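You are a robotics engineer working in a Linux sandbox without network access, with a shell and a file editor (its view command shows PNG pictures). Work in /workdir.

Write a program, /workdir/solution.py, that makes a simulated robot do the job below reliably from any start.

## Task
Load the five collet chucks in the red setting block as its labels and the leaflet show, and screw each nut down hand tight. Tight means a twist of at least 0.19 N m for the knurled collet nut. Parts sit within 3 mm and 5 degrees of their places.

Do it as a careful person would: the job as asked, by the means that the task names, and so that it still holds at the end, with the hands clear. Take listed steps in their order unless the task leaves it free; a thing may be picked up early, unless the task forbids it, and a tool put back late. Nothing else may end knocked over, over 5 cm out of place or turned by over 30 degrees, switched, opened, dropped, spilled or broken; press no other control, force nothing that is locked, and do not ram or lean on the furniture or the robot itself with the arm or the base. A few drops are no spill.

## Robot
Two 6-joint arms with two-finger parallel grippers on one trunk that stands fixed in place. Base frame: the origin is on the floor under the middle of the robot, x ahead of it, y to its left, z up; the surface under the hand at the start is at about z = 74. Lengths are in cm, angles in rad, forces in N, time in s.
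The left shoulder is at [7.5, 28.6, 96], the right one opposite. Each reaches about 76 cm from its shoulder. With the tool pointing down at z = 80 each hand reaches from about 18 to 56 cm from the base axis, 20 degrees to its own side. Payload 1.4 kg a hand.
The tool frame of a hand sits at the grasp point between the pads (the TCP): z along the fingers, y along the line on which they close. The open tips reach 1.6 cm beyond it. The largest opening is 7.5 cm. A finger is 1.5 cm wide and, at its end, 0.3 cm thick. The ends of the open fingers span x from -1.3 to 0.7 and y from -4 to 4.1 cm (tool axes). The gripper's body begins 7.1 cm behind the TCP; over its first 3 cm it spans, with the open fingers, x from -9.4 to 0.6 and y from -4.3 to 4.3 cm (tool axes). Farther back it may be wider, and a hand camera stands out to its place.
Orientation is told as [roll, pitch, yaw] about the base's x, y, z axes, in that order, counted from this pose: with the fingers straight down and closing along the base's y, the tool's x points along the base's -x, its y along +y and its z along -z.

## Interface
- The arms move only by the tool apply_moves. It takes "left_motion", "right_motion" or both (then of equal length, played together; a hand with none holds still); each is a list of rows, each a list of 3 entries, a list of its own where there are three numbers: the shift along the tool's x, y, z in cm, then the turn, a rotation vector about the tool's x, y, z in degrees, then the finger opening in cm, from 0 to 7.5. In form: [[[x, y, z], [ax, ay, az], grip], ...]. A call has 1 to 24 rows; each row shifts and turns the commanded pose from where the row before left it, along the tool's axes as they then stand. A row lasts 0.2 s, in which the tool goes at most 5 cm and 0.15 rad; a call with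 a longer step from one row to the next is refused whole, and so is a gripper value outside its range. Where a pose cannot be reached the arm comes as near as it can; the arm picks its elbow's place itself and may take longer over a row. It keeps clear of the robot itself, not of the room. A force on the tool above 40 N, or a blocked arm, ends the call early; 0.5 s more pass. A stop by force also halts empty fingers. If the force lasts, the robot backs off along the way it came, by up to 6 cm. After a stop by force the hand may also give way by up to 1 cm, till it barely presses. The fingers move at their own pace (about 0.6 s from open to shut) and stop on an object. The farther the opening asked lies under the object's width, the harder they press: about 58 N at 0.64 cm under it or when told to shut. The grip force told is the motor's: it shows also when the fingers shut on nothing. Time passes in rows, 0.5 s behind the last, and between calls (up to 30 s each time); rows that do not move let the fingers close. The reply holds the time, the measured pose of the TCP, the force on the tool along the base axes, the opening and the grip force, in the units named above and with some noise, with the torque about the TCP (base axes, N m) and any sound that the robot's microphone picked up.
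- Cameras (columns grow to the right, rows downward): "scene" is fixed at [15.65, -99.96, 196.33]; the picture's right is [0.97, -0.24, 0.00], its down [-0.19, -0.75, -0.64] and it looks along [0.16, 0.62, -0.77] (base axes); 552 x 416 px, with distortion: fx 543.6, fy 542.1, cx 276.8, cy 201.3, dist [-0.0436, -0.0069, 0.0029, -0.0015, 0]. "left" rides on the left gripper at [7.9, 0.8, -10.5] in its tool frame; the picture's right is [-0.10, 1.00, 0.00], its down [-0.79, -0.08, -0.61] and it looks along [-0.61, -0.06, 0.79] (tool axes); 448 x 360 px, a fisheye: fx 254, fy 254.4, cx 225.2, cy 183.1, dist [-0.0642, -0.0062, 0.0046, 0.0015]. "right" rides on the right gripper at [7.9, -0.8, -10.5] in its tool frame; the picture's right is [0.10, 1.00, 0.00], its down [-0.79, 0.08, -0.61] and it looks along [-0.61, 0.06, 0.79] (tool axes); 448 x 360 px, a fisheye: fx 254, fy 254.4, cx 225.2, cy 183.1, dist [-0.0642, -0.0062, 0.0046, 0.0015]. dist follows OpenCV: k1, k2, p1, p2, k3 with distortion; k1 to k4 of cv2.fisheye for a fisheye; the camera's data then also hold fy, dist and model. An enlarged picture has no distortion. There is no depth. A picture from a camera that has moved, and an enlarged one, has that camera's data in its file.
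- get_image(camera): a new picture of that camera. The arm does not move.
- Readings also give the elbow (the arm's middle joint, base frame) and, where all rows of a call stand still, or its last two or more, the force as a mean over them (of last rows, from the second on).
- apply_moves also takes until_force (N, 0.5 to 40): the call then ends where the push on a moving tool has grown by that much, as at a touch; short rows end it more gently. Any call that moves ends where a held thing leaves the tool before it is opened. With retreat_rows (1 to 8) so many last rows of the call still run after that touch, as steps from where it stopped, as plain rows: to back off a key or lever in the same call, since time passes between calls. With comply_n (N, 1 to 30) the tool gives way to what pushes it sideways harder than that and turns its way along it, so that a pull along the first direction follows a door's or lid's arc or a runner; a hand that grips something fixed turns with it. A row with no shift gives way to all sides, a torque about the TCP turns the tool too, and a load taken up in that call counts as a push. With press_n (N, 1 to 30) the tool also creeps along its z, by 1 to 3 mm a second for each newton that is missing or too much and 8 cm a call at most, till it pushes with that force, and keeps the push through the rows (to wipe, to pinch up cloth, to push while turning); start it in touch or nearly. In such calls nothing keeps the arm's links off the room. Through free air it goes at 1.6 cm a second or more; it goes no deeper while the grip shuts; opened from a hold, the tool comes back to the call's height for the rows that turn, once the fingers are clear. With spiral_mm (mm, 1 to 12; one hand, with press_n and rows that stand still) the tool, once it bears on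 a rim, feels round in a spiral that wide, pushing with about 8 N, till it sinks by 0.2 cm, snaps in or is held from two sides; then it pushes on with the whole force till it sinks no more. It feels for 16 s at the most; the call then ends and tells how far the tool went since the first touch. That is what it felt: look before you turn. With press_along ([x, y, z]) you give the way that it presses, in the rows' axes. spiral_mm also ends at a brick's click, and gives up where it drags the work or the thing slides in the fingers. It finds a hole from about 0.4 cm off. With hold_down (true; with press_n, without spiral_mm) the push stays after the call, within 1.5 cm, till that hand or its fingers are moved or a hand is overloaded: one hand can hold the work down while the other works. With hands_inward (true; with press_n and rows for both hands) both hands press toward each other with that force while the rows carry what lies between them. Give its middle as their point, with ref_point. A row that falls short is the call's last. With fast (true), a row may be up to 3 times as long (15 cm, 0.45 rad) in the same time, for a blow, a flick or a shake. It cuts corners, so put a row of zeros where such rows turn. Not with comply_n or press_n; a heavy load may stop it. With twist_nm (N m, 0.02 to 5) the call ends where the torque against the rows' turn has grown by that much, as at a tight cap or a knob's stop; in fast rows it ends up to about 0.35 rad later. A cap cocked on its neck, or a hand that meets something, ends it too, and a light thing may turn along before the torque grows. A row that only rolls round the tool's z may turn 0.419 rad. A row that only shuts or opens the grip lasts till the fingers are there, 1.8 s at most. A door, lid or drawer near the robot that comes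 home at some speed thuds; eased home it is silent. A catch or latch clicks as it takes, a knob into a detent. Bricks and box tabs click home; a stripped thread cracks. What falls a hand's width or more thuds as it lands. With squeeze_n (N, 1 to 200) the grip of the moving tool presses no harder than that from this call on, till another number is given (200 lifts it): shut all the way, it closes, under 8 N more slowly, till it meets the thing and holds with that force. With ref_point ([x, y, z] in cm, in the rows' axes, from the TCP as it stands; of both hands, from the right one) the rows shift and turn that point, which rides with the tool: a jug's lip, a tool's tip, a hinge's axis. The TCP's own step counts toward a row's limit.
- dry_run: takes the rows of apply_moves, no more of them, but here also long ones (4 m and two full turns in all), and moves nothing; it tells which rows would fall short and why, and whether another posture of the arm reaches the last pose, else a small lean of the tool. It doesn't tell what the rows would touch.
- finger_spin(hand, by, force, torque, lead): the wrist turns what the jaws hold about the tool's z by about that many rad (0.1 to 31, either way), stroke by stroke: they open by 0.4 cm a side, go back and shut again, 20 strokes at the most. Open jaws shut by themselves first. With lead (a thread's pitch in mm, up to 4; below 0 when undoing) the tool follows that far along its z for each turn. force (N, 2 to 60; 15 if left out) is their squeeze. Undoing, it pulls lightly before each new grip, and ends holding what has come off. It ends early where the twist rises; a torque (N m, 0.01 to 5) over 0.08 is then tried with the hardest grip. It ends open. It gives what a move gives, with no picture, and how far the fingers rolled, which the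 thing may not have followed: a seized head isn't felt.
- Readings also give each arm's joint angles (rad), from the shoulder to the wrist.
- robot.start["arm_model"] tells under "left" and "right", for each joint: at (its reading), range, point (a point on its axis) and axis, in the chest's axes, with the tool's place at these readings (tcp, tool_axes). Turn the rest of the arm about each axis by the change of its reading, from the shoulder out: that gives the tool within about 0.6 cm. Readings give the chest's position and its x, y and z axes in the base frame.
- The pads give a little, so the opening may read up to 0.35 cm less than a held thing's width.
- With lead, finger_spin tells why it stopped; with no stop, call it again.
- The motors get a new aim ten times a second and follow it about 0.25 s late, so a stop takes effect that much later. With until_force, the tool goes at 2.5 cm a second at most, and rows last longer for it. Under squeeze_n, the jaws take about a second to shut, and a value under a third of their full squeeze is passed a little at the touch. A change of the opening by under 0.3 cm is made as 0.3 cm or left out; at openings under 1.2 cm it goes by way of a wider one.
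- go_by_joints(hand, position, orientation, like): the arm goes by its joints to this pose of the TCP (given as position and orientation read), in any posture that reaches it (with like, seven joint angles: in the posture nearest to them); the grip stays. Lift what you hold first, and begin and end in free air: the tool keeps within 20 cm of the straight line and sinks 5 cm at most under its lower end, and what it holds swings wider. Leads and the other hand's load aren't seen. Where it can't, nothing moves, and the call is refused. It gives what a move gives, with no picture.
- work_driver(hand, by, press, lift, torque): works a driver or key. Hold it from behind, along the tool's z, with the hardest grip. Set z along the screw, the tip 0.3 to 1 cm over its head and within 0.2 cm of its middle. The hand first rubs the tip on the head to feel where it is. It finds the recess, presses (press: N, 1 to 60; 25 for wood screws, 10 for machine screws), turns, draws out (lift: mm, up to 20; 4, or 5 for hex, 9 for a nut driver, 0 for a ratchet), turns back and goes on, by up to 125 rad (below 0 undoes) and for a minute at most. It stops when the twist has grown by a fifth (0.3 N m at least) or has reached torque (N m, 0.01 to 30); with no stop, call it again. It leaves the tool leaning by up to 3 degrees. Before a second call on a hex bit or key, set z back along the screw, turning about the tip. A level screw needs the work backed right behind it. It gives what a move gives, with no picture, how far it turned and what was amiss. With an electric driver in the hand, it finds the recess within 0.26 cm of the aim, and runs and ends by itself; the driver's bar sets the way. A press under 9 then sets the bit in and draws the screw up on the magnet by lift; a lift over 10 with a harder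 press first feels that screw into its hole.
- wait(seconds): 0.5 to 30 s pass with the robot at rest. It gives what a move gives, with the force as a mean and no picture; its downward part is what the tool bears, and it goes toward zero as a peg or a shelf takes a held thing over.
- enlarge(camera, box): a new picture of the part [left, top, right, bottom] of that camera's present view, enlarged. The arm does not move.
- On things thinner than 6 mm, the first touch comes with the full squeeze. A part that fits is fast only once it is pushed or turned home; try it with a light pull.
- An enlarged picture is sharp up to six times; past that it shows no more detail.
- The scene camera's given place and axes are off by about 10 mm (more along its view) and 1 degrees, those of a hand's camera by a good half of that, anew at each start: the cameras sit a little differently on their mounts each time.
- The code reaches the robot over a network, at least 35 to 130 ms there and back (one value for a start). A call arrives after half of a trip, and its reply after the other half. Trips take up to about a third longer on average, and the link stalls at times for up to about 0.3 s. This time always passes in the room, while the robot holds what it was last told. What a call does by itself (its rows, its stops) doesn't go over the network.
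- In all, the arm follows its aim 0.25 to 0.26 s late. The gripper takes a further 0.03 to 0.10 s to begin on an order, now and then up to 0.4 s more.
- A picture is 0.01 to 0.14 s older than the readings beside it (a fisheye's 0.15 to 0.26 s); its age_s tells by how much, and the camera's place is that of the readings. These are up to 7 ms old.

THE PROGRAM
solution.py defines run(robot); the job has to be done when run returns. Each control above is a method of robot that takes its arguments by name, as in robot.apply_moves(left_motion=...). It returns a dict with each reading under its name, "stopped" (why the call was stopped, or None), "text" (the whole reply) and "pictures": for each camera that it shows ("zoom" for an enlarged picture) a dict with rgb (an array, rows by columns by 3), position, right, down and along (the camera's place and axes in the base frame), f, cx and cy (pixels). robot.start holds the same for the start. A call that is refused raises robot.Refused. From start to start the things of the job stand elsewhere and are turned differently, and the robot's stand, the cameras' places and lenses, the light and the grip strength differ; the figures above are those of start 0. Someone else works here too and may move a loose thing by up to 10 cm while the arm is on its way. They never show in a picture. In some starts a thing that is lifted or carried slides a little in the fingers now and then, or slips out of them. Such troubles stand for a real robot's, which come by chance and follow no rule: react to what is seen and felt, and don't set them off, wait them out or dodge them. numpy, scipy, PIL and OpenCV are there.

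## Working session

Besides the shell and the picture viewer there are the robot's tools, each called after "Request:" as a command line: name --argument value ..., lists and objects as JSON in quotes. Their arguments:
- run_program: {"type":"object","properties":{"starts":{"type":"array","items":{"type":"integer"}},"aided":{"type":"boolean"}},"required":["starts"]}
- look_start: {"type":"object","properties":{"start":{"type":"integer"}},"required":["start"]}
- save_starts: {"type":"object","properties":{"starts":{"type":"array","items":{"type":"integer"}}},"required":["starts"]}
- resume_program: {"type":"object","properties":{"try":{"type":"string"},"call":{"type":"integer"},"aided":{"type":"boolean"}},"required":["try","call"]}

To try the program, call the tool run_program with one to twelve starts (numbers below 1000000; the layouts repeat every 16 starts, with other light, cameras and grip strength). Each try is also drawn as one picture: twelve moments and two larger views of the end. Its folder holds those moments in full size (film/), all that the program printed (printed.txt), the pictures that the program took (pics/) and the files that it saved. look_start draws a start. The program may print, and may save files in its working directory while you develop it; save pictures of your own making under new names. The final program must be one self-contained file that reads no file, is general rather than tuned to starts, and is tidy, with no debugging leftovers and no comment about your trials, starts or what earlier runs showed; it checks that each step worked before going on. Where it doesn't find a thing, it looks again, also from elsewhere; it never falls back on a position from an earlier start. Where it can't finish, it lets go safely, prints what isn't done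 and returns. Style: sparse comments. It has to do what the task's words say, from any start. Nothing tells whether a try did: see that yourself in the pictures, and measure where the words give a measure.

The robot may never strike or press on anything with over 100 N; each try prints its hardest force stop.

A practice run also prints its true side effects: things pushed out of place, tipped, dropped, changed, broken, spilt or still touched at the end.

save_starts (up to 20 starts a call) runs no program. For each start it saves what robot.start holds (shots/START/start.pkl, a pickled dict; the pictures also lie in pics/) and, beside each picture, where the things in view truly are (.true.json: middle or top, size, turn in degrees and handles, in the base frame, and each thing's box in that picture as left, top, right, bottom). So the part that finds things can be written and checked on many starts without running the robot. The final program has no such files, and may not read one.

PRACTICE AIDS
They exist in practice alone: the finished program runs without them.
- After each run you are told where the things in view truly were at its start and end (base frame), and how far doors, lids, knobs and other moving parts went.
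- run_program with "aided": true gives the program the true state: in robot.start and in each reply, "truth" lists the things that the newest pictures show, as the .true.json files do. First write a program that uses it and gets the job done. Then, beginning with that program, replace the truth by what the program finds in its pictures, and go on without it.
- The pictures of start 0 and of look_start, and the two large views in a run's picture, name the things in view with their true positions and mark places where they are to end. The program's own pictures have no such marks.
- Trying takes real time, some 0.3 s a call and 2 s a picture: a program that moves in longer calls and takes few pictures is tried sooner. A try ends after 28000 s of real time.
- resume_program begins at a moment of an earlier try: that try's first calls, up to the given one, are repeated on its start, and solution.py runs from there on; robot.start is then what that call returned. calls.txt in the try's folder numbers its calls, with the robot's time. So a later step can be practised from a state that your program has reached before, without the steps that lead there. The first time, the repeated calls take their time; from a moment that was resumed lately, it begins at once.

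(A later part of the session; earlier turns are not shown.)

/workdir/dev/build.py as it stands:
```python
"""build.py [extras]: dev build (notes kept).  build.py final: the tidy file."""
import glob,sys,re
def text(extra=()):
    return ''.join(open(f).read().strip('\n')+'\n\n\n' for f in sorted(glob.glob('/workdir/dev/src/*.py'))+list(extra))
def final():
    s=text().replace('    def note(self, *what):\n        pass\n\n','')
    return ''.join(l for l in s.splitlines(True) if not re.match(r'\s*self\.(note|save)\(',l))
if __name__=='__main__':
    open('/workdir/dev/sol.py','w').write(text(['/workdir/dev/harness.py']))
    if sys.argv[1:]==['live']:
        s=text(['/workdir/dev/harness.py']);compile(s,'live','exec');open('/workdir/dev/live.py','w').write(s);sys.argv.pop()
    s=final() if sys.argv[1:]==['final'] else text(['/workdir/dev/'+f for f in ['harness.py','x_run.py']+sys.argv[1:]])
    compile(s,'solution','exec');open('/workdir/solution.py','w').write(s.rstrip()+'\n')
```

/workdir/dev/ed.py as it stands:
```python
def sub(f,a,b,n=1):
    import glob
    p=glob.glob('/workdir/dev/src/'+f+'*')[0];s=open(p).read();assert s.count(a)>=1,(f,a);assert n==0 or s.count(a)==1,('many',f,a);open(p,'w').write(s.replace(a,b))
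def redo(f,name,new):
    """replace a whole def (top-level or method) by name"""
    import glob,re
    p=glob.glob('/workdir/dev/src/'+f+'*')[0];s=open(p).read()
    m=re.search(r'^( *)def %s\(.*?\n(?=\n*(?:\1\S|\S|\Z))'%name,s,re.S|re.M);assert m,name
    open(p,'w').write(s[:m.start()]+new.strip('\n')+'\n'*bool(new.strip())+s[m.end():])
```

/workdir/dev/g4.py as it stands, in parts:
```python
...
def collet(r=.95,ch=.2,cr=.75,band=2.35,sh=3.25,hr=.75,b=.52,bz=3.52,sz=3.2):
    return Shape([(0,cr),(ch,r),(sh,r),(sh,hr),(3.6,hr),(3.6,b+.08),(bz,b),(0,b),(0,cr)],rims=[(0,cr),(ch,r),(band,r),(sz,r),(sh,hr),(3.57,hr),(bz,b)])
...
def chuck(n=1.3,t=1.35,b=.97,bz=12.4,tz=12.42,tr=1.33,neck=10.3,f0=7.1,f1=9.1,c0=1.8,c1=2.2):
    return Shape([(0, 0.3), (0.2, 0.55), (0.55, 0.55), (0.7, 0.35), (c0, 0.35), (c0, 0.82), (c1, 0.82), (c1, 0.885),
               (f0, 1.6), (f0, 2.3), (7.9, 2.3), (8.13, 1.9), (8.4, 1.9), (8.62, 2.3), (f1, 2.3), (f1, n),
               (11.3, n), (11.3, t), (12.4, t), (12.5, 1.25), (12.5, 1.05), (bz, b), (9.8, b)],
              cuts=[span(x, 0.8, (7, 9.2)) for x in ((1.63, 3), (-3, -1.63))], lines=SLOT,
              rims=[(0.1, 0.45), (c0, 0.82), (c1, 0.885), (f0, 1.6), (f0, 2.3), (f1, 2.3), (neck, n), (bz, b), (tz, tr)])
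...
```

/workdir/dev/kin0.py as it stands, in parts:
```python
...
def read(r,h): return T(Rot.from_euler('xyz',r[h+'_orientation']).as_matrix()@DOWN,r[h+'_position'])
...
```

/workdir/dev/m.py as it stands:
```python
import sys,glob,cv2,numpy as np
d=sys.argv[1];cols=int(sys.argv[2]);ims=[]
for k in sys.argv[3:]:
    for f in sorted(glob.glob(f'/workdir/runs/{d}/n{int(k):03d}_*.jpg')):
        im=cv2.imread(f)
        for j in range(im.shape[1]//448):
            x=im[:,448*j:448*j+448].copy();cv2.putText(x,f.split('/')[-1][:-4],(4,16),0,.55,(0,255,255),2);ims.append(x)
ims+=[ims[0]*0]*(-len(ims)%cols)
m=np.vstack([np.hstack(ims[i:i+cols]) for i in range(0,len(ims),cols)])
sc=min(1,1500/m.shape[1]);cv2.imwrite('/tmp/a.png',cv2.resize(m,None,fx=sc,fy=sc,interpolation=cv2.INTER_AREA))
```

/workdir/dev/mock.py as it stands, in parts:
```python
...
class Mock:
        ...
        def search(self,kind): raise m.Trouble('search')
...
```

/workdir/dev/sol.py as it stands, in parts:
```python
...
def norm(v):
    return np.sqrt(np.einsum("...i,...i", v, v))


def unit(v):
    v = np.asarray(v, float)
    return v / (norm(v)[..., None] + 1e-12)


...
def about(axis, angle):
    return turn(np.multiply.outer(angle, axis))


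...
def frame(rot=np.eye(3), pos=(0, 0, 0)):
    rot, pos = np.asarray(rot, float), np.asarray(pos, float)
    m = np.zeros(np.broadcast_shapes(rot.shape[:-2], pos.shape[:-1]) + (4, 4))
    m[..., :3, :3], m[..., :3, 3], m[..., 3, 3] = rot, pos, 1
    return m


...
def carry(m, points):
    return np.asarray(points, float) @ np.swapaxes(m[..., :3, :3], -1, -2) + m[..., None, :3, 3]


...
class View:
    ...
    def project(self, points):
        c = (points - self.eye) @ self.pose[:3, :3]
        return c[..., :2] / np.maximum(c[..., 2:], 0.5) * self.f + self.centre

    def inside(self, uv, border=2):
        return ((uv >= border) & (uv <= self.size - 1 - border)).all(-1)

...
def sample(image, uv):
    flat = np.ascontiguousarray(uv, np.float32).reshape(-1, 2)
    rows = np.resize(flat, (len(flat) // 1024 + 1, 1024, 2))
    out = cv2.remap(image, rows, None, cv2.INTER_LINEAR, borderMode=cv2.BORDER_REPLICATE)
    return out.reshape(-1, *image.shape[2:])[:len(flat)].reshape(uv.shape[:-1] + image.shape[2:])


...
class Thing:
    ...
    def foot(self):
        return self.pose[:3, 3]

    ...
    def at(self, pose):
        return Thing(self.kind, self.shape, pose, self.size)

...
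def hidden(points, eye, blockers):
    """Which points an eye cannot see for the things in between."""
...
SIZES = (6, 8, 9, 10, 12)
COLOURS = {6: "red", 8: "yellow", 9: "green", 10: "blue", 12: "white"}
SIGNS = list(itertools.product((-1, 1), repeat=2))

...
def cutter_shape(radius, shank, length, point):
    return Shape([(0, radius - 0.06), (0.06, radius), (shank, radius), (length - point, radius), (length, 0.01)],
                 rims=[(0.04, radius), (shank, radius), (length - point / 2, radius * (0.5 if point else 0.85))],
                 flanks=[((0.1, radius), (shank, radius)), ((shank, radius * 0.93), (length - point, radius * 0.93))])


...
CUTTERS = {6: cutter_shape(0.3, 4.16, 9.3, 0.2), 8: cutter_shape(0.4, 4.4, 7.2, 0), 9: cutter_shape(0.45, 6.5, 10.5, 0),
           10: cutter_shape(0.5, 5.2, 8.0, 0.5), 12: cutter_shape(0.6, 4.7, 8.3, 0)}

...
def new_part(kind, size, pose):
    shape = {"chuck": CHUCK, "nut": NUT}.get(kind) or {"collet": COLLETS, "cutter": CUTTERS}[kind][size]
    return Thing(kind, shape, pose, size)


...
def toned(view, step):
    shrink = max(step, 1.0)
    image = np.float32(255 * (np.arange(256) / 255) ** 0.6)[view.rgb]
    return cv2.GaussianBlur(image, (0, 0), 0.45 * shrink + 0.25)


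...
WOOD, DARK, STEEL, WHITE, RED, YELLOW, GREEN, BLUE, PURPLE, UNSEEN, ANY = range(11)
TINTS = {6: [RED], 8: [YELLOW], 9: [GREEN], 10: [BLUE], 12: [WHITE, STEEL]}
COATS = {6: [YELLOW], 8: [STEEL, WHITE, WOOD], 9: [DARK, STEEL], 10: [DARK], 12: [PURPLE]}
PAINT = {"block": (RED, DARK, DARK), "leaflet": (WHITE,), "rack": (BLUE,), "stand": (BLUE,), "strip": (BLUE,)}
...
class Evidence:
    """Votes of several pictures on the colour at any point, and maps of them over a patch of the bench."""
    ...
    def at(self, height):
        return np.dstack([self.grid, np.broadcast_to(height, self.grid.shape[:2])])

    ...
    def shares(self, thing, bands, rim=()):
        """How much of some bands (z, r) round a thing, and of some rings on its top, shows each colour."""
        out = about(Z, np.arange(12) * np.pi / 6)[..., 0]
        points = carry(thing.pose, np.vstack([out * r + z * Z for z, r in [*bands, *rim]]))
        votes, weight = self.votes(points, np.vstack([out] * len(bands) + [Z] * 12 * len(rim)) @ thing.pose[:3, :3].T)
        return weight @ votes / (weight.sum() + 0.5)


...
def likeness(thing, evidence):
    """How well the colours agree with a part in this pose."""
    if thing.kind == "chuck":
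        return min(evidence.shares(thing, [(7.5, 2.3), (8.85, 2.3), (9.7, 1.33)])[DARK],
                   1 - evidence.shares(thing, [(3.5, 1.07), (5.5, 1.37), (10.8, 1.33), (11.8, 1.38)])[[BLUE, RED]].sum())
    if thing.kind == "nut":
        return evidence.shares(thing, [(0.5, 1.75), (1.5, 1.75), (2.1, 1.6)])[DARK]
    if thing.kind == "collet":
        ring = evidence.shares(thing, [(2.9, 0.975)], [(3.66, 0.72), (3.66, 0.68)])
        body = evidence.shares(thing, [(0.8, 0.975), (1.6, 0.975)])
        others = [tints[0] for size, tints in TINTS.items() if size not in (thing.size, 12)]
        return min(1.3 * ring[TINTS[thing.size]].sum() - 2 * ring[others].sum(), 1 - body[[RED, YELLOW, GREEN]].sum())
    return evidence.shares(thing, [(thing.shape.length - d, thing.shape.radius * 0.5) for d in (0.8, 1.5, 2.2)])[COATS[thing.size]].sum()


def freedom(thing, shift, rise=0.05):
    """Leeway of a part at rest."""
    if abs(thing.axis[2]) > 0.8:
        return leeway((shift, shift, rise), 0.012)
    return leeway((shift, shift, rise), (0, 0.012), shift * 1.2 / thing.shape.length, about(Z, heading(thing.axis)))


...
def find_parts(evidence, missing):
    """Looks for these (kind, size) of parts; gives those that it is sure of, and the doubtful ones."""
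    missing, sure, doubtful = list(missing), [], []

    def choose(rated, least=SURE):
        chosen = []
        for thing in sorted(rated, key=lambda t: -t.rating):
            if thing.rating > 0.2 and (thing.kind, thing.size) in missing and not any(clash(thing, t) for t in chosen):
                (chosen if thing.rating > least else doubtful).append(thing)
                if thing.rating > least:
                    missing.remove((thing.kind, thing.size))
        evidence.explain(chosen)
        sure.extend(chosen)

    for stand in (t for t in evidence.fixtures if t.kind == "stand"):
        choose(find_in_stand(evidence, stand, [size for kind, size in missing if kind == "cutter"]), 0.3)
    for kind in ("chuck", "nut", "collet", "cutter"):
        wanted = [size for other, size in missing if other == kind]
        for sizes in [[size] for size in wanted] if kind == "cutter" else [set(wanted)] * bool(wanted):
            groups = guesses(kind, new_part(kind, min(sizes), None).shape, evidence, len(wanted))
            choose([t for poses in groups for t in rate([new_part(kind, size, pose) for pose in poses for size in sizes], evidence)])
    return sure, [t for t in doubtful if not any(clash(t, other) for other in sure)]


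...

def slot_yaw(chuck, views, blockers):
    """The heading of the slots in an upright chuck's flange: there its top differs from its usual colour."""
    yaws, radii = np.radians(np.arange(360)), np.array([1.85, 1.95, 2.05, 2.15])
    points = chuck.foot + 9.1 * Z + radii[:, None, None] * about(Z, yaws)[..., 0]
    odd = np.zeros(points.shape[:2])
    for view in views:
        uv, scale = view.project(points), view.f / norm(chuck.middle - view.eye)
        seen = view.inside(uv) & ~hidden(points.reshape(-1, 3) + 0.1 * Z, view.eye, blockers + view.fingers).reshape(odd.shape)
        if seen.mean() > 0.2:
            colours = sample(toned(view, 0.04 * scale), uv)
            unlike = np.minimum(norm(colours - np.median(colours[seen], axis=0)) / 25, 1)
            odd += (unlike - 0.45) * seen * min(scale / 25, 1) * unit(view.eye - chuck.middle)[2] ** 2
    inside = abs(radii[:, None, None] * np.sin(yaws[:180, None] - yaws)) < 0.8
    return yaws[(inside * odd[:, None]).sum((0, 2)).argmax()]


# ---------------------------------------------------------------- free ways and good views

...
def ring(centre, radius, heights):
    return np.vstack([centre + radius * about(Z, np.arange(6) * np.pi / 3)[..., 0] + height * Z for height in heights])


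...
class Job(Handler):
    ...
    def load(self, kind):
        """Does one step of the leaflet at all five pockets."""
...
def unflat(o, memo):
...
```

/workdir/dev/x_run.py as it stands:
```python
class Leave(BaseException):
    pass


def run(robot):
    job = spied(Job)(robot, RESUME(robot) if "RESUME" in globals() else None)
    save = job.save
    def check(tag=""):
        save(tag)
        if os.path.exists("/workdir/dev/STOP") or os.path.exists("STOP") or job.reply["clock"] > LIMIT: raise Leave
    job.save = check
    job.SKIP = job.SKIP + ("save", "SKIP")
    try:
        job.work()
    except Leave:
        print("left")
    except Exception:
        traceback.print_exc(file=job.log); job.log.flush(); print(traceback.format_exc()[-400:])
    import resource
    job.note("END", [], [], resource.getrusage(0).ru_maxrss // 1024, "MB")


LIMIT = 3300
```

```bash
cd /workdir/dev; grep -B1 -A2 -H pregrasp ../runs/020*/log.txt | grep -B1 -A2 "pregrasp 0\.[0-5]" | cut -c9-200
```

```text
020_start34/log.txt-[336 t543 r1004 c52] MOVE collet8@[41.8 -9.  75.8] left 0.76 to 8 [56.48  7.08 85.  ] 3.29 30.00
020_start34/log.txt:[339 t550 r1015 c52] n066_pregrasp 0.04 [-0.2   0.08  0.  ]
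020_start34/log.txt-[339 t550 r1015 c52] TROUBLE the collet is not where it was
020_start34/log.txt-[339 t550 r1015 c52] SAVED 

020_start35/log.txt-[456 t780 r1360 c58] MOVE chuck@[31.2  3.4 76.3] left 0.81 to 10 [ 51.25 -11.75  74.75] 10.44 70.00
020_start35/log.txt:[458 t781 r1362 c58] n085_pregrasp 0.35 [ 0.85 -0.31 -1.85]
020_start35/log.txt-[458 t781 r1362 c58] TROUBLE the chuck is not where it was
020_start35/log.txt-[458 t781 r1362 c58] SAVED 

020_start38/log.txt-[653 t923 r1719 c74] MOVE cutter12@[ 56.4 -17.7  91.2] right 0.27 to 12 [ 56.36 -17.7   85.  ] 5.60 30.00
020_start38/log.txt:[655 t926 r1723 c74] n152_pregrasp 0.48 [ 0.08 -0.08 -0.02]
020_start38/log.txt-[660 t932 r1728 c74] closed 1.05 1.20 [-0.13  0.04  0.14 -0.   -0.    0.  ]
020_start38/log.txt-[662 t934 r1733 c74] watch 28.27 12.23

020_start41/log.txt-[972 t1465 r2583 c97] MOVE nut@[ 35.6 -22.5  75.1] left 0.64 to 6 [55.92  7.7  87.1 ] 1.94 30.00
020_start41/log.txt:[975 t1473 r2592 c98] n191_pregrasp 0.45 [-0.21  0.3  -0.02]
020_start41/log.txt-[980 t1479 r2600 c98] closed 3.38 3.50 [ 0.15 -0.06  0.02 -0.    0.    0.  ]
020_start41/log.txt-[983 t1488 r2614 c98] watch 23.70 19.79

020_start43/log.txt-[66 t109 r285 c31] MOVE nut@[ 16.9 -28.1  75.2] right 4.83 to None [25.26 -8.61 74.  ] 2.33 19.40
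020_start43/log.txt:[68 t114 r291 c31] n005_pregrasp 0.49 [-0.02 -0.05  0.03]
020_start43/log.txt-[72 t120 r296 c31] closed 3.42 3.63 [-0.01 -0.01  0.07  0.   -0.    0.  ]
020_start43/log.txt-[75 t125 r308 c31] n006_hold 0.87 [-0.06  0.01  0.04] [ 0.87  0.23 -0.28]

020_start43/log.txt-[182 t294 r575 c40] MOVE chuck@[41.6 24.8 76. ] left 1.06 to 6 [39.75  3.11 74.75] 11.08 70.00
020_start43/log.txt:[184 t297 r580 c41] n030_pregrasp 0.18 [-0.6   0.13 -1.47]
020_start43/log.txt-[184 t297 r580 c41] TROUBLE the chuck is not where it was
020_start43/log.txt-[184 t297 r580 c41] SAVED 

020_start44/log.txt-[489 t780 r1457 c65] MOVE cutter12@[ 51.8 -28.4  78.6] right 0.32 to 12 [56.22 -8.18 85.  ] 5.60 30.00
020_start44/log.txt:[492 t791 r1467 c65] n103_pregrasp 0.58 [-0.01 -0.22  0.04]
020_start44/log.txt-[497 t797 r1473 c65] closed 1.06 1.20 [ 0.08 -0.16  0.35  0.    0.   -0.  ]
020_start44/log.txt-[500 t805 r1483 c65] watch 21.95 15.38

020_start45/log.txt-[1089 t1749 r3102 c94] MOVE nut@[ 29.8 -26.5  75.2] left 0.58 to 9 [50.37 -0.2  87.1 ] 1.94 30.00
020_start45/log.txt:[1092 t1759 r3112 c94] n221_pregrasp 0.43 [-0.11  0.41 -0.02]
020_start45/log.txt-[1096 t1764 r3116 c94] closed 0.00 3.50 [-0.02 -0.02  0.02  0.    0.    0.  ]
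020_start45/log.txt-[1099 t1767 r3119 c94] TROUBLE the nut is not between the fingers
```

```bash
cd /workdir/dev; grep -n "n08[6-9]\|n09[0-7]" -A2 ../runs/020_start39/log.txt | cut -c1-200 | head -70
```

```text
185:[459 t790 r1400 c61] n086_hold 0.82 [-0.    0.01 -0.04] [ 0.02 -0.04 -0.  ]
186-[461 t793 r1404 c61] steer 1 [-0.04  0.01 -0.12] [0.11 0.06 0.  ]
187-[462 t795 r1407 c61] steer 0 [ 0.05 -0.04 -0.03] [0.14 0.04 0.  ]
--
190:[468 t802 r1419 c62] n087_locate 0.69 0.56 [ 0.02  0.13 -0.01] [ 0.01 -0.    1.  ]
191-[468 t802 r1419 c62] SAVED 
192-[468 t802 r1420 c62] SAVED 
--
194:[470 t809 r1427 c63] n088_pregrasp 0.81 [-0.19 -0.05 -0.1 ]
195-[473 t813 r1432 c63] closed 1.80 1.95 [-0.01 -0.06  0.2   0.01  0.    0.  ]
196-[477 t828 r1457 c63] watch 22.58 8.20
197:[479 t828 r1460 c64] n089_guide 0.67
198:[479 t828 r1460 c64] n090_hold 0.50 [-0.1   0.03  0.84] [-0.84 -1.61  0.03]
199-[480 t831 r1464 c64] steer 0 [-0.07  0.03 -0.03] [-0.34 -0.35  0.  ]
200:[482 t831 r1467 c64] n091_guide 0.70
201:[482 t831 r1469 c65] n092_hold 0.42 [-0.27  0.13 -0.46] [ 6.48 -1.62 -0.18]
202-[485 t837 r1479 c65] steer 2 [-0.34  0.13 -0.34] [-0.14 -1.09  0.  ]
203:[487 t837 r1482 c65] n093_guide 0.73
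204:[487 t837 r1483 c67] n094_hold 0.51 [ 0.21 -0.13 -1.47] [-9.49  3.8   0.17]
205-[487 t837 r1483 c67] TROUBLE out of reach
206-[487 t837 r1483 c67] SAVED 
207:[491 t845 r1497 c67] n095_hold 0.78 [-0.09 -0.16 -0.45] [ 6.02 -1.43 -0.01]
208-[492 t847 r1499 c67] steer 0 [-0.22 -0.06 -0.16] [-0.57 -0.45  0.  ]
209-[494 t849 r1503 c67] steer 1 [-0.06 -0.02  0.2 ] [-0.43 -0.57  0.  ]
--
211:[499 t858 r1513 c68] n096_pregrasp 0.85 [ 0.12 -0.25  0.06]
212-[502 t862 r1517 c68] closed 1.80 1.95 [-0.    0.    0.08 -0.    0.   -0.  ]
213-[504 t866 r1523 c68] watch 22.42 8.23
214:[506 t866 r1527 c68] n097_guide 0.69
215-[506 t866 r1527 c68] n098_hold 0.74 [-0.03  0.11  0.12] [ 0.01 -0.18  0.  ]
216-[509 t870 r1532 c68] steer 2 [ 0.13 -0.02  0.1 ] [-0.25  0.25  0.  ]
```

```bash
cd /workdir/dev; python3 m.py 020_start39 5 88 90 92 94 95; cp /tmp/a.png /tmp/a1.png; python3 m.py 020_start41 5 191; cp /tmp/a.png /tmp/a2.png; python3 m.py 020_start43 5 5; python3 -c "
import cv2,numpy as np
a,b,c=[cv2.imread(f) for f in ('/tmp/a1.png','/tmp/a2.png','/tmp/a.png')]
b[:,300:600]=c[:,:300]
cv2.imwrite('/tmp/a.png',np.vstack([a,b]))"
```

```text
(no output)
```

View /tmp/a.png

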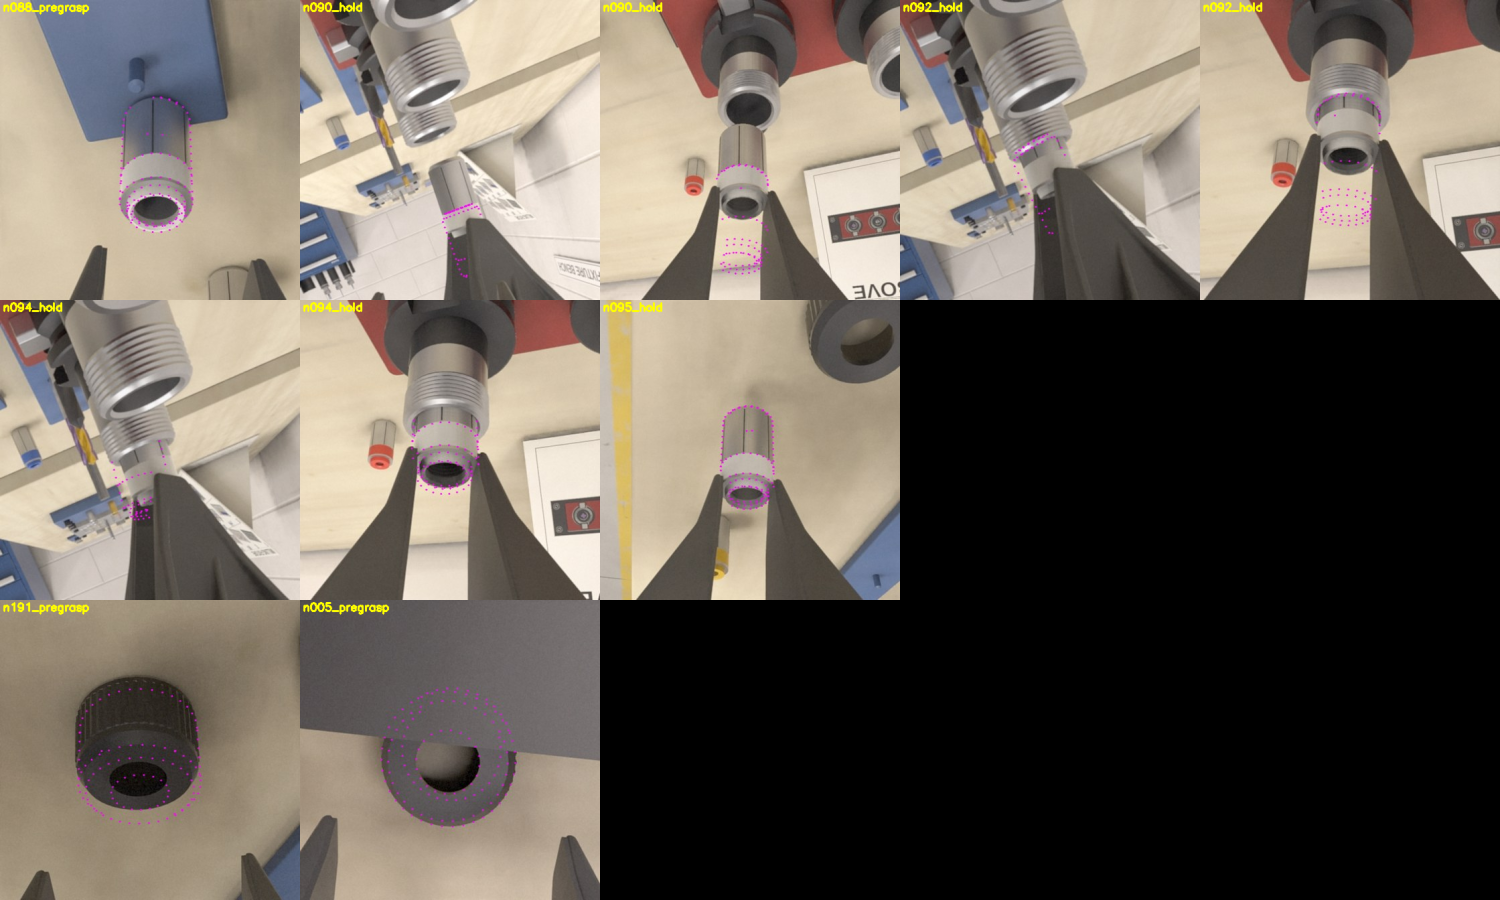

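```bash
cd /workdir/dev
cp -r src ../keep/src_ctx7
cat > q.py <<'E'
from sol import *
import glob,sys,time
for f in sorted(glob.glob('/workdir/runs/020*/n*_pregrasp.pkl')+glob.glob('/workdir/runs/020*/n*_locate.pkl')):
    views,things,allt=unflat(pickle.load(open(f,'rb')),{})
    p=things[0]
    if p.kind!='collet': continue
    ev=Evidence(views,[t for t in allt if t.kind in PAINT],half=1)
    flip=p.pose@frame(about(X,np.pi),p.shape.length*Z)
    out=[]
    for pose in (p.pose,flip):
        out.append(ev.shares(p.at(pose),[(2.65,0.975),(3.0,0.975)]))
    nm='wood dark steel white RED YEL GRN BLU purp'.split()
    print(f.split('start')[1][:-4].ljust(18),str(p.size).ljust(2),'U' if p.upright else 'L',' | '.join(' '.join(f'{nm[i]}{100*v[i]:.0f}' for i in np.argsort(-v)[:3] if v[i]>.08) for v in out))
E
timeout 500 python3 q.py; grep -h "^\[.*closed" ../runs/020*/log.txt | awk '{print $7,$6}' | sort | uniq -c | awk '$2<1.3{printf "%s:%s(x%s) ",$2,$3,$1}'
```

```text
34/n058_pregrasp   10 U BLU86 dark10 | wood95
34/n065_locate     10 U BLU95 | steel58 wood19 dark19
34/n066_pregrasp   8  U wood95 | wood95
34/n068_pregrasp   9  U GRN95 | wood86 steel10
34/n075_locate     9  U GRN97 | wood58 steel19 dark19
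34/n076_pregrasp   8  U YEL95 | wood95
34/n081_locate     8  U YEL95 | wood95
34/n082_pregrasp   12 U white76 wood19 | wood86 steel10
34/n087_locate     12 U steel78 white19 | BLU39 steel24 dark19
34/n088_pregrasp   6  U RED95 | wood83 dark12
34/n093_locate     6  U RED95 | steel48 dark29 wood10
35/n094_pregrasp   12 U white95 | wood95
35/n099_locate     12 U white97 | steel72 wood12
35/n100_pregrasp   10 U  | 
35/n105_locate     10 U BLU95 | steel59 wood24 dark12
35/n106_pregrasp   9  U  | 
35/n111_locate     9  U  | 
35/n112_pregrasp   6  U RED95 | wood95
35/n117_locate     6  U RED94 | steel72 wood12
35/n118_pregrasp   8  U  | 
35/n123_locate     8  U YEL96 | steel71 wood25
36/n076_pregrasp   10 U  | 
36/n081_locate     10 U  | 
36/n082_pregrasp   6  U RED95 | wood95
36/n087_locate     6  U RED95 | steel43 white24 dark14
36/n088_pregrasp   8  U YEL95 | wood95
36/n093_locate     8  U YEL97 | wood51 steel25 dark13
36/n094_pregrasp   12 U white95 | wood95
36/n101_locate     12 U white84 steel12 | steel49 BLU19 dark14
36/n102_pregrasp   9  U GRN95 | wood95
36/n107_locate     9  U GRN96 | wood44 steel27 white13
37/n075_pregrasp   6  U RED95 | wood95
37/n082_locate     6  U RED95 | steel59 dark27 wood11
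37/n083_pregrasp   9  U GRN95 | wood95
37/n090_locate     9  U GRN96 | steel72 wood18
37/n091_pregrasp   8  U YEL95 | wood95
37/n098_locate     8  U YEL96 | wood48 steel32 dark16
37/n099_pregrasp   12 L steel48 wood38 white10 | BLU95
37/n106_locate     12 U steel67 wood19 dark10 | steel57 wood19 dark19
38/n074_pregrasp   12 U white95 | wood59 dark36
38/n079_locate     12 U white68 steel28 | steel59 wood21 dark11
38/n080_pregrasp   9  U GRN47 YEL47 | YEL59 wood36
38/n087_locate     9  U GRN92 | wood63 steel24 dark10
38/n088_pregrasp   8  U YEL95 | wood95
38/n099_locate     8  U YEL76 white10 steel10 | steel57 white29 wood10
38/n100_pregrasp   6  U RED95 | wood95
38/n119_locate     6  U RED95 | dark48 steel48
38/n120_pregrasp   10 L BLU70 | white47 steel47
38/n122_pregrasp   10 L BLU95 | wood38 steel38 white19
38/n139_locate     10 U BLU95 | steel38 wood29 dark19
39/n088_pregrasp   12 U white47 steel47 | dark75 BLU15
39/n096_pregrasp   12 U white67 steel19 wood10 | wood95
39/n101_locate     12 U white75 wood11 steel11 | steel53 dark27 wood11
39/n102_pregrasp   10 U  | 
39/n107_locate     10 U BLU95 | dark36 steel36 wood24
39/n108_pregrasp   9  U GRN95 | wood95
39/n110_pregrasp   9  U GRN95 | wood95
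39/n115_locate     9  U GRN97 | wood66 steel24
39/n116_pregrasp   8  U YEL95 | wood95
39/n123_locate     8  U YEL95 | wood36 steel36 dark12
39/n124_pregrasp   6  U RED95 | wood95
39/n135_locate     6  U RED96 | wood59 steel27 dark11
41/n066_pregrasp   12 U  | 
41/n071_locate     12 U  | 
41/n072_pregrasp   9  U  | 
41/n079_locate     9  U GRN95 | wood95
41/n080_pregrasp   10 U BLU95 | wood95
41/n085_locate     10 U BLU95 | steel71 wood12 dark12
41/n086_pregrasp   8  U YEL95 | wood95
41/n095_locate     8  U YEL96 | wood53 steel34 dark10
41/n097_pregrasp   6  U RED95 | wood95
41/n102_locate     6  U RED96 | steel59 dark21 white16
42/n097_pregrasp   12 U  | 
42/n104_locate     12 U wood95 | wood86 dark10
42/n105_pregrasp   10 U  | 
42/n112_locate     10 U BLU95 | dark57 steel29 white10
42/n113_pregrasp   9  U GRN95 | wood95
42/n118_locate     9  U GRN97 | wood54 dark30 steel12
42/n119_pregrasp   8  U YEL95 | wood95
42/n126_locate     8  U YEL97 | wood82 dark10
42/n127_pregrasp   6  U RED95 | wood95
42/n150_locate     6  U RED96 | wood48 dark27 steel22
43/n001_pregrasp   10 L  | 
44/n065_pregrasp   12 U  | 
44/n070_locate     12 U  | 
44/n071_pregrasp   8  U YEL95 | wood95
44/n080_locate     8  U YEL96 | steel43 wood32 white11
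44/n081_pregrasp   10 U BLU95 | wood95
44/n083_pregrasp   9  U GRN95 | wood76 dark19
44/n088_locate     9  U GRN96 | steel53 dark32 white11
44/n089_pregrasp   6  U RED95 | wood95
44/n091_pregrasp   6  U RED95 | wood95
44/n096_locate     6  U RED96 | steel59 YEL21 wood11
44/n097_pregrasp   10 L BLU95 | white71 wood24
44/n102_locate     10 U BLU97 | steel55 dark18 GRN18
45/n053_pregrasp   10 U  | 
45/n060_locate     10 U BLU95 | steel71 wood12 dark12
45/n061_pregrasp   12 U white95 | wood95
45/n068_locate     12 U white96 | steel72 wood12
45/n069_pregrasp   9  U GRN95 | wood95
45/n074_locate     9  U GRN96 | wood42 steel42 dark12
45/n075_pregrasp   8  U YEL95 | wood95
45/n080_locate     8  U YEL96 | wood53 steel21 dark21
45/n081_pregrasp   6  U RED95 | wood95
45/n086_locate     6  U RED96 | wood65 steel24
0.60:0.45(x2) 0.60:0.46(x4) 0.60:0.47(x2) 0.60:0.48(x1) 0.80:0.65(x1) 0.80:0.66(x6) 0.80:0.67(x2) 0.90:0.74(x1) 0.90:0.75(x1) 0.90:0.76(x2) 0.90:0.77(x2) 0.90:0.78(x3) 1.00:0.85(x2) 1.00:0.86(x3) 1.00:0.87(x2) 1.00:0.88(x2) 1.20:1.05(x1) 1.20:1.06(x1) 1.20:1.07(x5) 1.20:1.08(x4) 1.20:1.09(x2) 
```

```bash
cd /workdir/dev; cat > q.py <<'E'
from sol import *
import glob,sys,time,collections
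def band(p,pose,views,allt):
    out=about(Z,np.arange(24)*np.pi/12)[...,0]
    pts=carry(pose,np.vstack([out*0.975+z*Z for z in (2.6,2.85,3.1)])); nor=np.vstack([out]*3)@pose[:3,:3].T
    c=[]
    for v in views:
        uv=v.project(pts)
        ok=v.inside(uv)&((unit(v.eye-pts)*nor).sum(1)>0.3)&~hidden(pts,v.eye,[t for t in allt if t is not p]+v.fingers)
        c+=list(sample(v.rgb,uv[ok])) if ok.any() else []
    if len(c)<4: return np.full(3,np.nan)
    c=np.log(np.array(c,float)+12)
    return np.median(np.c_[c[:,0]-c[:,1],c[:,2]-c[:,1],c[:,1]],0)
R=collections.defaultdict(list)
for f in sorted(glob.glob('/workdir/runs/0[12]*/n*_pregrasp.pkl')+glob.glob('/workdir/runs/0[12]*/n*_locate.pkl')):
    try: views,things,allt=unflat(pickle.load(open(f,'rb')),{})
    except Exception as e: continue
    p=things[0]
    if p.kind!='collet': continue
    flip=p.pose@frame(about(X,np.pi),p.shape.length*Z)
    R[p.size].append((f[14:-4],band(p,p.pose,views,allt),band(p,flip,views,allt)))
for s in SIZES:
    a=np.array([r[1] for r in R[s]]);b=np.array([r[2] for r in R[s]])
    print(s,len(a),'nan',np.isnan(a[:,0]).sum(),'med',np.nanmedian(a,0),'5%',np.nanpercentile(a,5,0),'95%',np.nanpercentile(a,95,0),'other end',np.nanmin(b,0),np.nanmax(b,0))
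    for n,x,y in R[s]:
        if norm(x[:2]-np.nanmedian(a,0)[:2])>0.25 or norm(y[:2])>0.35 or s==12 and x[2]<4.9: print('    ',n,x,y)
E
timeout 500 python3 q.py
```

```text
6 27 nan 0 med [ 0.98 -0.22  4.02] 5% [ 0.92 -0.29  3.9 ] 95% [ 1.04 -0.15  4.13] other end [ 0.01 -0.19  4.67] [ 0.13 -0.09  4.98]
8 29 nan 0 med [ 0.25 -1.11  4.84] 5% [ 0.17 -1.25  4.66] 95% [ 0.29 -0.98  5.05] other end [-0.03 -0.19  4.62] [0.11 0.07 5.01]
     020_start34/n066_pregrasp [ 0.1  -0.18  4.96] [ 0.1  -0.16  5.01]
9 27 nan 2 med [-0.68 -0.43  4.65] 5% [-0.78 -0.48  4.44] 95% [-0.55 -0.37  4.82] other end [ 0.02 -0.21  4.6 ] [ 0.11 -0.1   4.9 ]
10 27 nan 6 med [-0.26  0.51  4.33] 5% [-0.35  0.44  4.1 ] 95% [-0.18  0.57  4.57] other end [ 0.03 -0.17  4.6 ] [0.13 0.   5.11]
12 27 nan 4 med [ 0.04 -0.06  5.08] 5% [ 0.   -0.12  4.73] 95% [ 0.09 -0.01  5.31] other end [-0.34 -0.21  4.26] [0.12 0.6  5.02]
     019_start16/n055_pregrasp [ 0.08 -0.16  4.74] [ 0.1  -0.21  4.45]
     019_start30/n054_pregrasp [ 0.1  -0.11  4.75] [ 0.12 -0.17  4.43]
     020_start37/n099_pregrasp [0.02 0.02 4.73] [-0.34  0.6   4.6 ]
     020_start37/n106_locate [ 0.03 -0.01  4.74] [nan nan nan]
     020_start42/n104_locate [ 0.05 -0.05  4.73] [nan nan nan]
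```

```bash
cd /workdir/dev; python3 st.py 020_start40 020_start43 | cut -c1-330; grep -h "hold" ../runs/020*/log.txt | awk '{print $6}' | sort -n | awk '{a[NR]=$1} END{print NR; for(p=1;p<=30;p+=2) printf "%d%%:%s ",p,a[int(NR*p/100)]}'
```

```text
== 020_start40
 <foundmissing ((nut 0))> <inspectn001_> <inspectn002_> <inspectn003_> <inspectn004_> <inspectn005_> <inspectn006_> <inspectn007_>
81 chuck(38,21)r c0.6>12 g11.1/50 p79 h59(3.2) !!the chuck cannot be put there in this grip !!the chuck cannot be put there in this grip !!the chuck cannot be put there in this grip !!out of reach !!out of reach !!out of reach !!out of reach !!out of reach !!out of reach
END t218 r407 c41
== 020_start43
 <foundmissing ()>
37 collet10(47,-25)r c2.1>No g2.4/100 p93 h84
51 nut(47,-12)r c0.9>No g2.1/10 p87 h84
66 nut(17,-28)r c4.8>No g2.3/19 p49 h87
81 chuck(33,41)l c0.8>8 g10.4/70 p82 h86 h71 h71 L80/74z-0.09
109 chuck(40,12)l c1.0>9 g10.4/80 p79 h81(3.8) h66 h67 L66/73z0.65 s-3 S-15. L63/70z0.59 s-46 S-65. L78/75z0.72 s13 S40| L60/82z-0.04
182 chuck(42,25)l c1.1>6 g11.1/70 p18 !!the chuck is not where it was <inspectn031_> <foundmissing ()>
240 chuck(47,21)l c0.6>6 g11.1/60 p77 h66(4.6) h69 h67 L72/78z0.63 s-12 S-24. L76/75z0.64 s53 S72. L73/71z0.68 s74 S101. L71/56z-0.10
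313 chuck(24,4)l c3.8>No g10.8/80 p91 h83
331 chuck(51,33)l c0.8>12 g10.4/70 p90 !!the arm was blocked h96
353 chuck(50,21)l c0.8>10 g11.1/60 p78 h72(4.1) !!the chuck cannot be put there in this grip h74(2.7) !!the chuck cannot be put there in this grip !!the chuck cannot be put there in this grip !!the chuck cannot be put there in this grip !!the chuck cannot be put there in this grip !!the chuck cannot be put there in this grip !!t
END t653 r1236 c63
820
1%:0.49 3%:0.51 5%:0.55 7%:0.57 9%:0.59 11%:0.60 13%:0.62 15%:0.63 17%:0.64 19%:0.64 21%:0.65 23%:0.66 25%:0.66 27%:0.67 29%:0.68 
```

```bash
cd /workdir/dev; cat > q.py <<'E'
import glob,re
for d in sorted(glob.glob('/workdir/runs/020*')):
    L=open(d+'/log.txt').read().split('\n')
    out=[]
    for i,l in enumerate(L):
        if 'MOVE chuck' in l:
            z=float(re.search(r'chuck@\[(.*?)\]',l)[1].split()[2]);g=l.split()[-2:]
            for m in L[i+1:i+9]:
                if 'MOVE' in m: break
                if '_hold' in m:
                    a=re.findall(r'\[(.*?)\]',m);out.append(f"{'L' if z<78 else 'U'} g{float(g[0]):.1f}/{float(g[1]):.0f} sw{float(a[-1].split()[1]):.0f}");break
    print(d[-2:],' | '.join(out))
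E
python3 q.py; cat mock.py | head -120
```

```text
34 L g11.1/40 sw-1 | L g10.4/70 sw-2 | L g10.3/90 sw-1 | L g11.2/60 sw-3 | L g10.3/110 sw-2 | L g10.4/70 sw-1
35 L g11.1/50 sw-3 | L g10.3/90 sw-1 | L g12.0/70 sw-29 | L g10.4/100 sw-1 | L g10.3/90 sw-1 | L g11.2/130 sw-38 | L g11.0/60 sw-4
36 L g11.1/40 sw-9 | L g11.1/40 sw-2 | L g11.2/120 sw-28 | L g10.4/70 sw-2 | L g7.6/120 sw-1 | L g10.4/70 sw-3 | L g10.3/113 sw-1 | L g11.3/40 sw-0
37 L g10.3/90 sw-1 | L g11.2/60 sw-1 | L g8.6/60 sw-1 | L g10.3/110 sw-2 | L g11.2/50 sw-1 | L g5.9/73 sw17 | L g10.4/70 sw-1
38 L g10.4/70 sw-1 | L g10.4/80 sw-1 | L g10.4/80 sw-1 | L g10.9/80 sw-2 | L g11.4/40 sw-1 | L g11.2/60 sw-4
39 L g10.8/80 sw-0 | L g10.6/90 sw-1 | L g8.5/70 sw-0 | L g11.1/50 sw-6 | L g11.1/70 sw-1 | L g11.1/40 sw-1 | L g7.7/120 sw-4 | L g10.4/70 sw-2
40 L g11.1/50 sw-20
41 L g11.1/60 sw-2 | L g11.2/60 sw-4 | L g11.7/80 sw-2 | L g11.3/40 sw-0 | L g5.3/103 sw4 | L g11.2/50 sw1 | L g10.3/100 sw-0 | L g11.1/50 sw-15
42 L g10.4/70 sw-1 | L g7.8/80 sw0 | L g6.0/80 sw-0 | L g11.1/60 sw-3 | L g8.1/100 sw0 | L g11.2/60 sw-2 | L g7.7/120 sw-0 | L g11.1/50 sw-2
43 L g10.4/70 sw-1 | L g10.4/80 sw-22 | L g11.1/60 sw-27 | L g10.8/80 sw0 | L g10.4/70 sw-0 | L g11.1/60 sw-24
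44 L g11.1/50 sw-3 | L g11.1/50 sw-2 | L g11.1/40 sw-1 | L g11.1/60 sw-2 | L g11.2/110 sw-21 | L g10.4/70 sw-5
45 L g11.1/50 sw-3 | L g11.1/50 sw-2 | L g10.4/70 sw-0 | L g10.3/90 sw-1 | L g10.6/90 sw-0
"""Kinematic stand-in: no physics, no pictures. usage: mock.py S...  (runs /workdir/solution.py on stored worlds)"""
import sys,os,pickle,types,importlib.util,time
os.environ['OMP_NUM_THREADS']=os.environ['OPENBLAS_NUM_THREADS']='1'
import numpy as np
def loadsol(path='/workdir/solution.py'):
    spec=importlib.util.spec_from_file_location('solution',path);m=importlib.util.module_from_spec(spec);sys.modules['solution']=m;spec.loader.exec_module(m);return m
class Refused(Exception):pass
class Mock:
    Refused=Refused
    def __init__(s,m):
        s.m=m;s.start=pickle.load(open('/workdir/shots/0/start.pkl','rb'));arms=[m.Arm(h,s.start) for h in('left','right')]
        s.pose={a.name:a.read.copy() for a in arms};s.w={a.name:a.width for a in arms};s.t=0;s.job=None
        s.mount={a.name:a.given_mount for a in arms};s.twisted=0;s.pics=0;s.tight=set()
    def reply(s,stopped=None):
        r=dict(clock=s.t,stopped=stopped,text='clock')
        for h,p in s.pose.items():
            a=[a for a in s.job.arms if a.name==h][0]
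            if a.weight:
                q=a.inverse(a.root@s.m.inverse(a.given_root)@p)[0];p=a.given_root@s.m.inverse(a.root)@a.forward(q+s.m.YIELD*a.weight*a.leverage(q))
            r[h+'_position']=p[:3,3].tolist();r[h+'_orientation']=s.m.Rotation.from_matrix(p[:3,:3]@s.m.DOWN).as_euler('xyz').tolist();r[h+'_width']=s.w[h]
            r[h+'_ft_force']=[0,0,0];r[h+'_torque']=[0,0,0];r[h+'_grasp_force']=0
        s.last=r;return r
    def wait(s,seconds):s.t+=seconds;return s.reply()
    def apply_moves(s,**k):
        stopped=None
        for h in s.pose:
            rows=k.get(h+'_motion')
            if rows is None:continue
            if not 1<=len(rows)<=24:raise Refused('rows')
            for d,a,g in rows:
                roll=np.hypot(*a[:2])<1e-6
                if np.linalg.norm(d)>5 or np.linalg.norm(a)>np.degrees(.419 if roll else .15) or not 0<=g<=7.5:raise Refused(f'row {d} {a} {g}')
                if k.get('twist_nm')==.35:
                    s.twisted+=np.radians(np.linalg.norm(a))
                    if s.twisted>25:stopped='the torque grew';break
                s.pose[h]=s.pose[h]@s.m.nudge(np.r_[d,np.radians(a)])
            if g>0:s.w[h]=g
            elif len(rows)==1 and 'squeeze_n' in k:
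                arm=[a for a in s.job.arms if a.name==h][0];p=arm.tool[:3,3];s.t+=1
                t=min((t for t in s.job.things if len(t.shape.outline)),key=lambda t:s.m.norm(s.m.carry(t.pose,np.outer(np.linspace(.2,.95,12)*t.shape.length,s.m.Z))-p).min()+(.4 if t.kind=='cutter' else 0)-.8*(t.kind=='nut'))
                s.w[h]=min([g[1] for g in s.m.grip_places(t.kind,t.shape)],key=lambda w:abs(w+s.m.SPARE-s.w[h]))-.1
            n=len(rows)
        s.t+=.2*n+.6;return s.reply(stopped)
    def enlarge(s,camera,box):
        s.t+=.15;r=s.reply();a=[a for a in s.job.arms if a.name==camera][0];c=a.pose_in(r)@s.mount[camera];s.pics+=1
        r['pictures']={'zoom':dict(rgb=np.full((448,448,3),128,np.uint8),f=250,cx=224,cy=224,position=c[:3,3],right=c[:3,0],down=c[:3,1],along=c[:3,2])};return r
def play(s):
    m=loadsol();r=Mock(m);m.fit=lambda *a,**k:.8
    os.makedirs(f'/tmp/m/{s}',exist_ok=True);os.chdir(f'/tmp/m/{s}');os.system('rm -f *')
    class J(m.spied(m.Job)):
        def note(self,tag,views=(),things=(),*w): super().note(tag,(),(),*w)
        def save(self,tag=''):pass
        def locate(self,part,seat,heights):
            h,v=super().locate(part,seat,heights)
            if part.kind=='nut' and r.twisted>25:r.twisted=0;h=-m.NUT_TRAVEL;part.pose=seat.pose(h)
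            if part.kind=='chuck' and part not in r.tight:r.tight.add(part);h=.85
            return h,v
        def search(self,kind): raise m.Trouble('search')
    j=r.job=J(r);j.things=m.unflat(pickle.load(open(f'/workdir/keep/world{s}.pkl','rb')),{});j.bench=np.load(f'/workdir/keep/bench{s}.npy')
    j.stations=[m.Station(j.things[0],p,z) for p,z in zip(m.POCKETS,m.SIZES)]
    from util import truth
    T=truth(s);off=np.r_[j.things[2].foot[:2]-[u for u in T if 'purple' in u['name']][0]['centre'][:2],0]
    for u in T:
        if u['name']=='collet chuck' and min(m.norm(t.middle-off-u['centre']) for t in j.things)>2:
            j.things.append(m.new_part('chuck',0,m.lying(m.CHUCK,u['centre']+off,np.radians(u.get('turn',0)),np.radians(90-u['tilt']))))
    t0=time.process_time();j.work();L=open('log.txt').read()
    print(s,'sim %.0f calls %d pics %d cpu %.0f moves %d trouble %d'%(r.t,j.robot.n,r.pics,time.process_time()-t0,L.count('MOVE'),L.count('TROUBLE')),set(l.split('TROUBLE')[1] for l in L.splitlines() if 'TROUBLE' in l),flush=True)
if __name__=='__main__':
    for s in sys.argv[1:]:play(int(s))
```

```bash
cd /workdir/dev; cat > e1.py <<'E'
from ed import *
sub('24','12: cutter_shape(0.6, 4.7, 8.3, 0)','12: cutter_shape(0.6, 5.0, 8.3, 0)')
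sub('24','''COLOURS = {6: "red", 8: "yellow", 9: "green", 10: "blue", 12: "white"}\n''','')
# collets
sub('40','''        body = evidence.shares(thing, [(0.8, 0.975), (1.6, 0.975)])
        others = [tints[0] for size, tints in TINTS.items() if size not in (thing.size, 12)]
        return min(1.3 * ring[TINTS[thing.size]].sum() - 2 * ring[others].sum(), 1 - body[[RED, YELLOW, GREEN]].sum())''',
'''        body = evidence.shares(thing, [(0.65, 0.975), (1.0, 0.975)])
        others = [tints[0] for size, tints in TINTS.items() if size not in (thing.size, 12)]
        return min(1.3 * ring[TINTS[thing.size]].sum() - 2 * ring[others].sum(), 1 - body[others].sum() + body[BLUE] * thing.upright)''')
sub('40','''        for sizes in [[size] for size in wanted] if kind == "cutter" else [set(wanted)] * bool(wanted):
''','''        rounds = [[size] for size in wanted] if kind == "cutter" else [set(wanted) - {12}, set(wanted) & {12}]
        for sizes in filter(None, rounds):
''')
sub('40','''COATS = {''','''RINGS = {6: (0.98, -0.22), 8: (0.25, -1.11), 9: (-0.68, -0.43), 10: (-0.26, 0.51), 12: (0.04, -0.06)}
COATS = {''')
sub('40','''def freedom(thing''','''def ring_agrees(collet, view, blockers):
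    """Whether a close picture shows the right colour at a collet's head, and none at its foot."""
    out = about(Z, np.arange(24) * np.pi / 12)[..., 0]
    ends = [(collet.size, [(2.65, 0.975), (3.05, 0.975), (3.66, 0.72)])] + [(12, [(0.65, 0.975), (1.0, 0.975), (0, 0.72)])] * (not collet.upright)
    for size, bands in ends:
        points = carry(collet.pose, np.vstack([out * r + z * Z for z, r in bands]))
        normals = np.vstack([out, out, 0 * out + np.sign(bands[2][0] - 1) * Z]) @ collet.pose[:3, :3].T
        uv = view.project(points)
        seen = view.inside(uv) & ((unit(view.eye - points) * normals).sum(1) > 0.3) & ~hidden(points, view.eye, blockers + view.fingers)
        if seen.sum() > 8:
            r, g, b = np.log(sample(view.rgb, uv[seen]) + 12.0).T
            if min(RINGS, key=lambda other: norm(np.median([r - g, b - g], axis=1) - RINGS[other])) != size:
                return False
    return True


def freedom(thing''')
redo('40','slot_yaw','''
def slot_yaw(chuck, views, blockers):
    """The heading of the slots in an upright chuck's flange: there its top differs from its usual colour."""
    yaws, radii = np.radians(np.arange(0, 360, 1.5)), np.array([1.85, 1.95, 2.05, 2.15])
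    points = chuck.foot + 9.1 * Z + (radii[:, None, None] * about(Z, yaws)[..., 0]).reshape(-1, 3)
    shifts = np.array([(x, y, 0) for x, y in itertools.product(np.linspace(-0.3, 0.3, 7), repeat=2)])
    slots = (abs(radii[:, None] * np.sin(yaws[:120, None, None] - yaws)) < 0.8).reshape(120, -1)
    score = np.zeros(120)
    for view in views:
        uv, scale = view.project(points + shifts[:, None]), view.f / norm(chuck.middle - view.eye)
        seen = view.inside(uv).all(0) & ~hidden(points + 0.1 * Z, view.eye, blockers + view.fingers)
        if seen.mean() > 0.2:
            colours = sample(toned(view, 0.04 * scale), uv[:, seen])
            odd = np.minimum(norm(colours - np.median(colours, axis=1, keepdims=True)) / 25, 1) - 0.45
            score += (odd @ (2 * slots[:, seen] - 1).T).max(0) * min(scale / 25, 1) * unit(view.eye - chuck.middle)[2] ** 2
    return yaws[score.argmax()]
''')
E
python3 e1.py; grep -n COLOURS src/*; python3 build.py; cat > q.py <<'E'
from sol import *
import glob,sys,time,collections
for f in sorted(glob.glob('/workdir/runs/0[12]*/n*_pregrasp.pkl')):
    try: views,things,allt=unflat(pickle.load(open(f,'rb')),{})
    except Exception as e: continue
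    p=things[0]
    if p.kind!='collet': continue
    flip=p.pose@frame(about(X,np.pi),p.shape.length*Z)
    bl=[t for t in allt if t is not p]
    ok=[(s,k) for s in SIZES for k,pose in enumerate((p.pose,flip)) if ring_agrees(new_part('collet',s,pose),views[0],bl)]
    if ok!=[(p.size,0)]: print(f[14:],p.size,p.upright,ok)
ims=[]
for f in sorted(glob.glob('/workdir/runs/020*/n*_slot.pkl')):
    views,things,allt=unflat(pickle.load(open(f,'rb')),{})
    ch=min((t for t in allt if t.kind=='chuck' and t.upright and t.foot[2]>75.2),key=lambda t:norm(views[0].project(t.middle)-224))
    t0=time.time();y=slot_yaw(ch,views,allt)
    v=max(views,key=lambda v:unit(v.eye-ch.middle)[2]);im=(255*(v.rgb/255)**.55).astype(np.uint8)
    for s in(-1,1):
        a,b=v.project(ch.foot+9.1*Z+np.outer([1.7*s,2.8*s],about(Z,y)[:,0]));cv2.line(im,tuple(map(int,a)),tuple(map(int,b)),(255,0,255),1)
    c=v.project(ch.foot+9.1*Z);r=3.3*v.f/norm(v.eye-ch.foot-9.1*Z)
    ims.append(cv2.resize(cv2.getRectSubPix(im,(int(2*r),)*2,tuple(map(float,c))),(136,136),interpolation=cv2.INTER_AREA))
print(len(ims),time.time()-t0)
ims+=[ims[0]*0]*(-len(ims)%11)
cv2.imwrite('/tmp/a.png',np.vstack([np.hstack(ims[i:i+11]) for i in range(0,len(ims),11)])[...,::-1])
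E
timeout 550 python3 q.py
```

```text
019_start16/n055_pregrasp.pkl 12 True [(12, 0), (12, 1)]
019_start17/n072_pregrasp.pkl 12 True [(12, 0), (12, 1)]
019_start30/n054_pregrasp.pkl 12 True [(12, 0), (12, 1)]
020_start34/n066_pregrasp.pkl 8 True [(12, 0), (12, 1)]
020_start34/n082_pregrasp.pkl 12 True [(12, 0), (12, 1)]
020_start35/n094_pregrasp.pkl 12 True [(12, 0), (12, 1)]
020_start36/n094_pregrasp.pkl 12 True [(12, 0), (12, 1)]
020_start37/n099_pregrasp.pkl 12 False [(10, 1)]
020_start38/n074_pregrasp.pkl 12 True [(12, 0), (12, 1)]
020_start39/n088_pregrasp.pkl 12 True [(12, 0), (12, 1)]
020_start39/n096_pregrasp.pkl 12 True [(12, 0), (12, 1)]
020_start41/n066_pregrasp.pkl 12 True [(6, 1), (8, 1), (9, 1), (10, 1), (12, 0), (12, 1)]
020_start42/n097_pregrasp.pkl 12 True [(6, 1), (8, 1), (9, 1), (10, 1), (12, 0), (12, 1)]
020_start44/n065_pregrasp.pkl 12 True [(6, 1), (8, 1), (9, 1), (10, 1), (12, 0), (12, 1)]
020_start45/n061_pregrasp.pkl 12 True [(12, 0), (12, 1)]
98 0.015180587768554688
```

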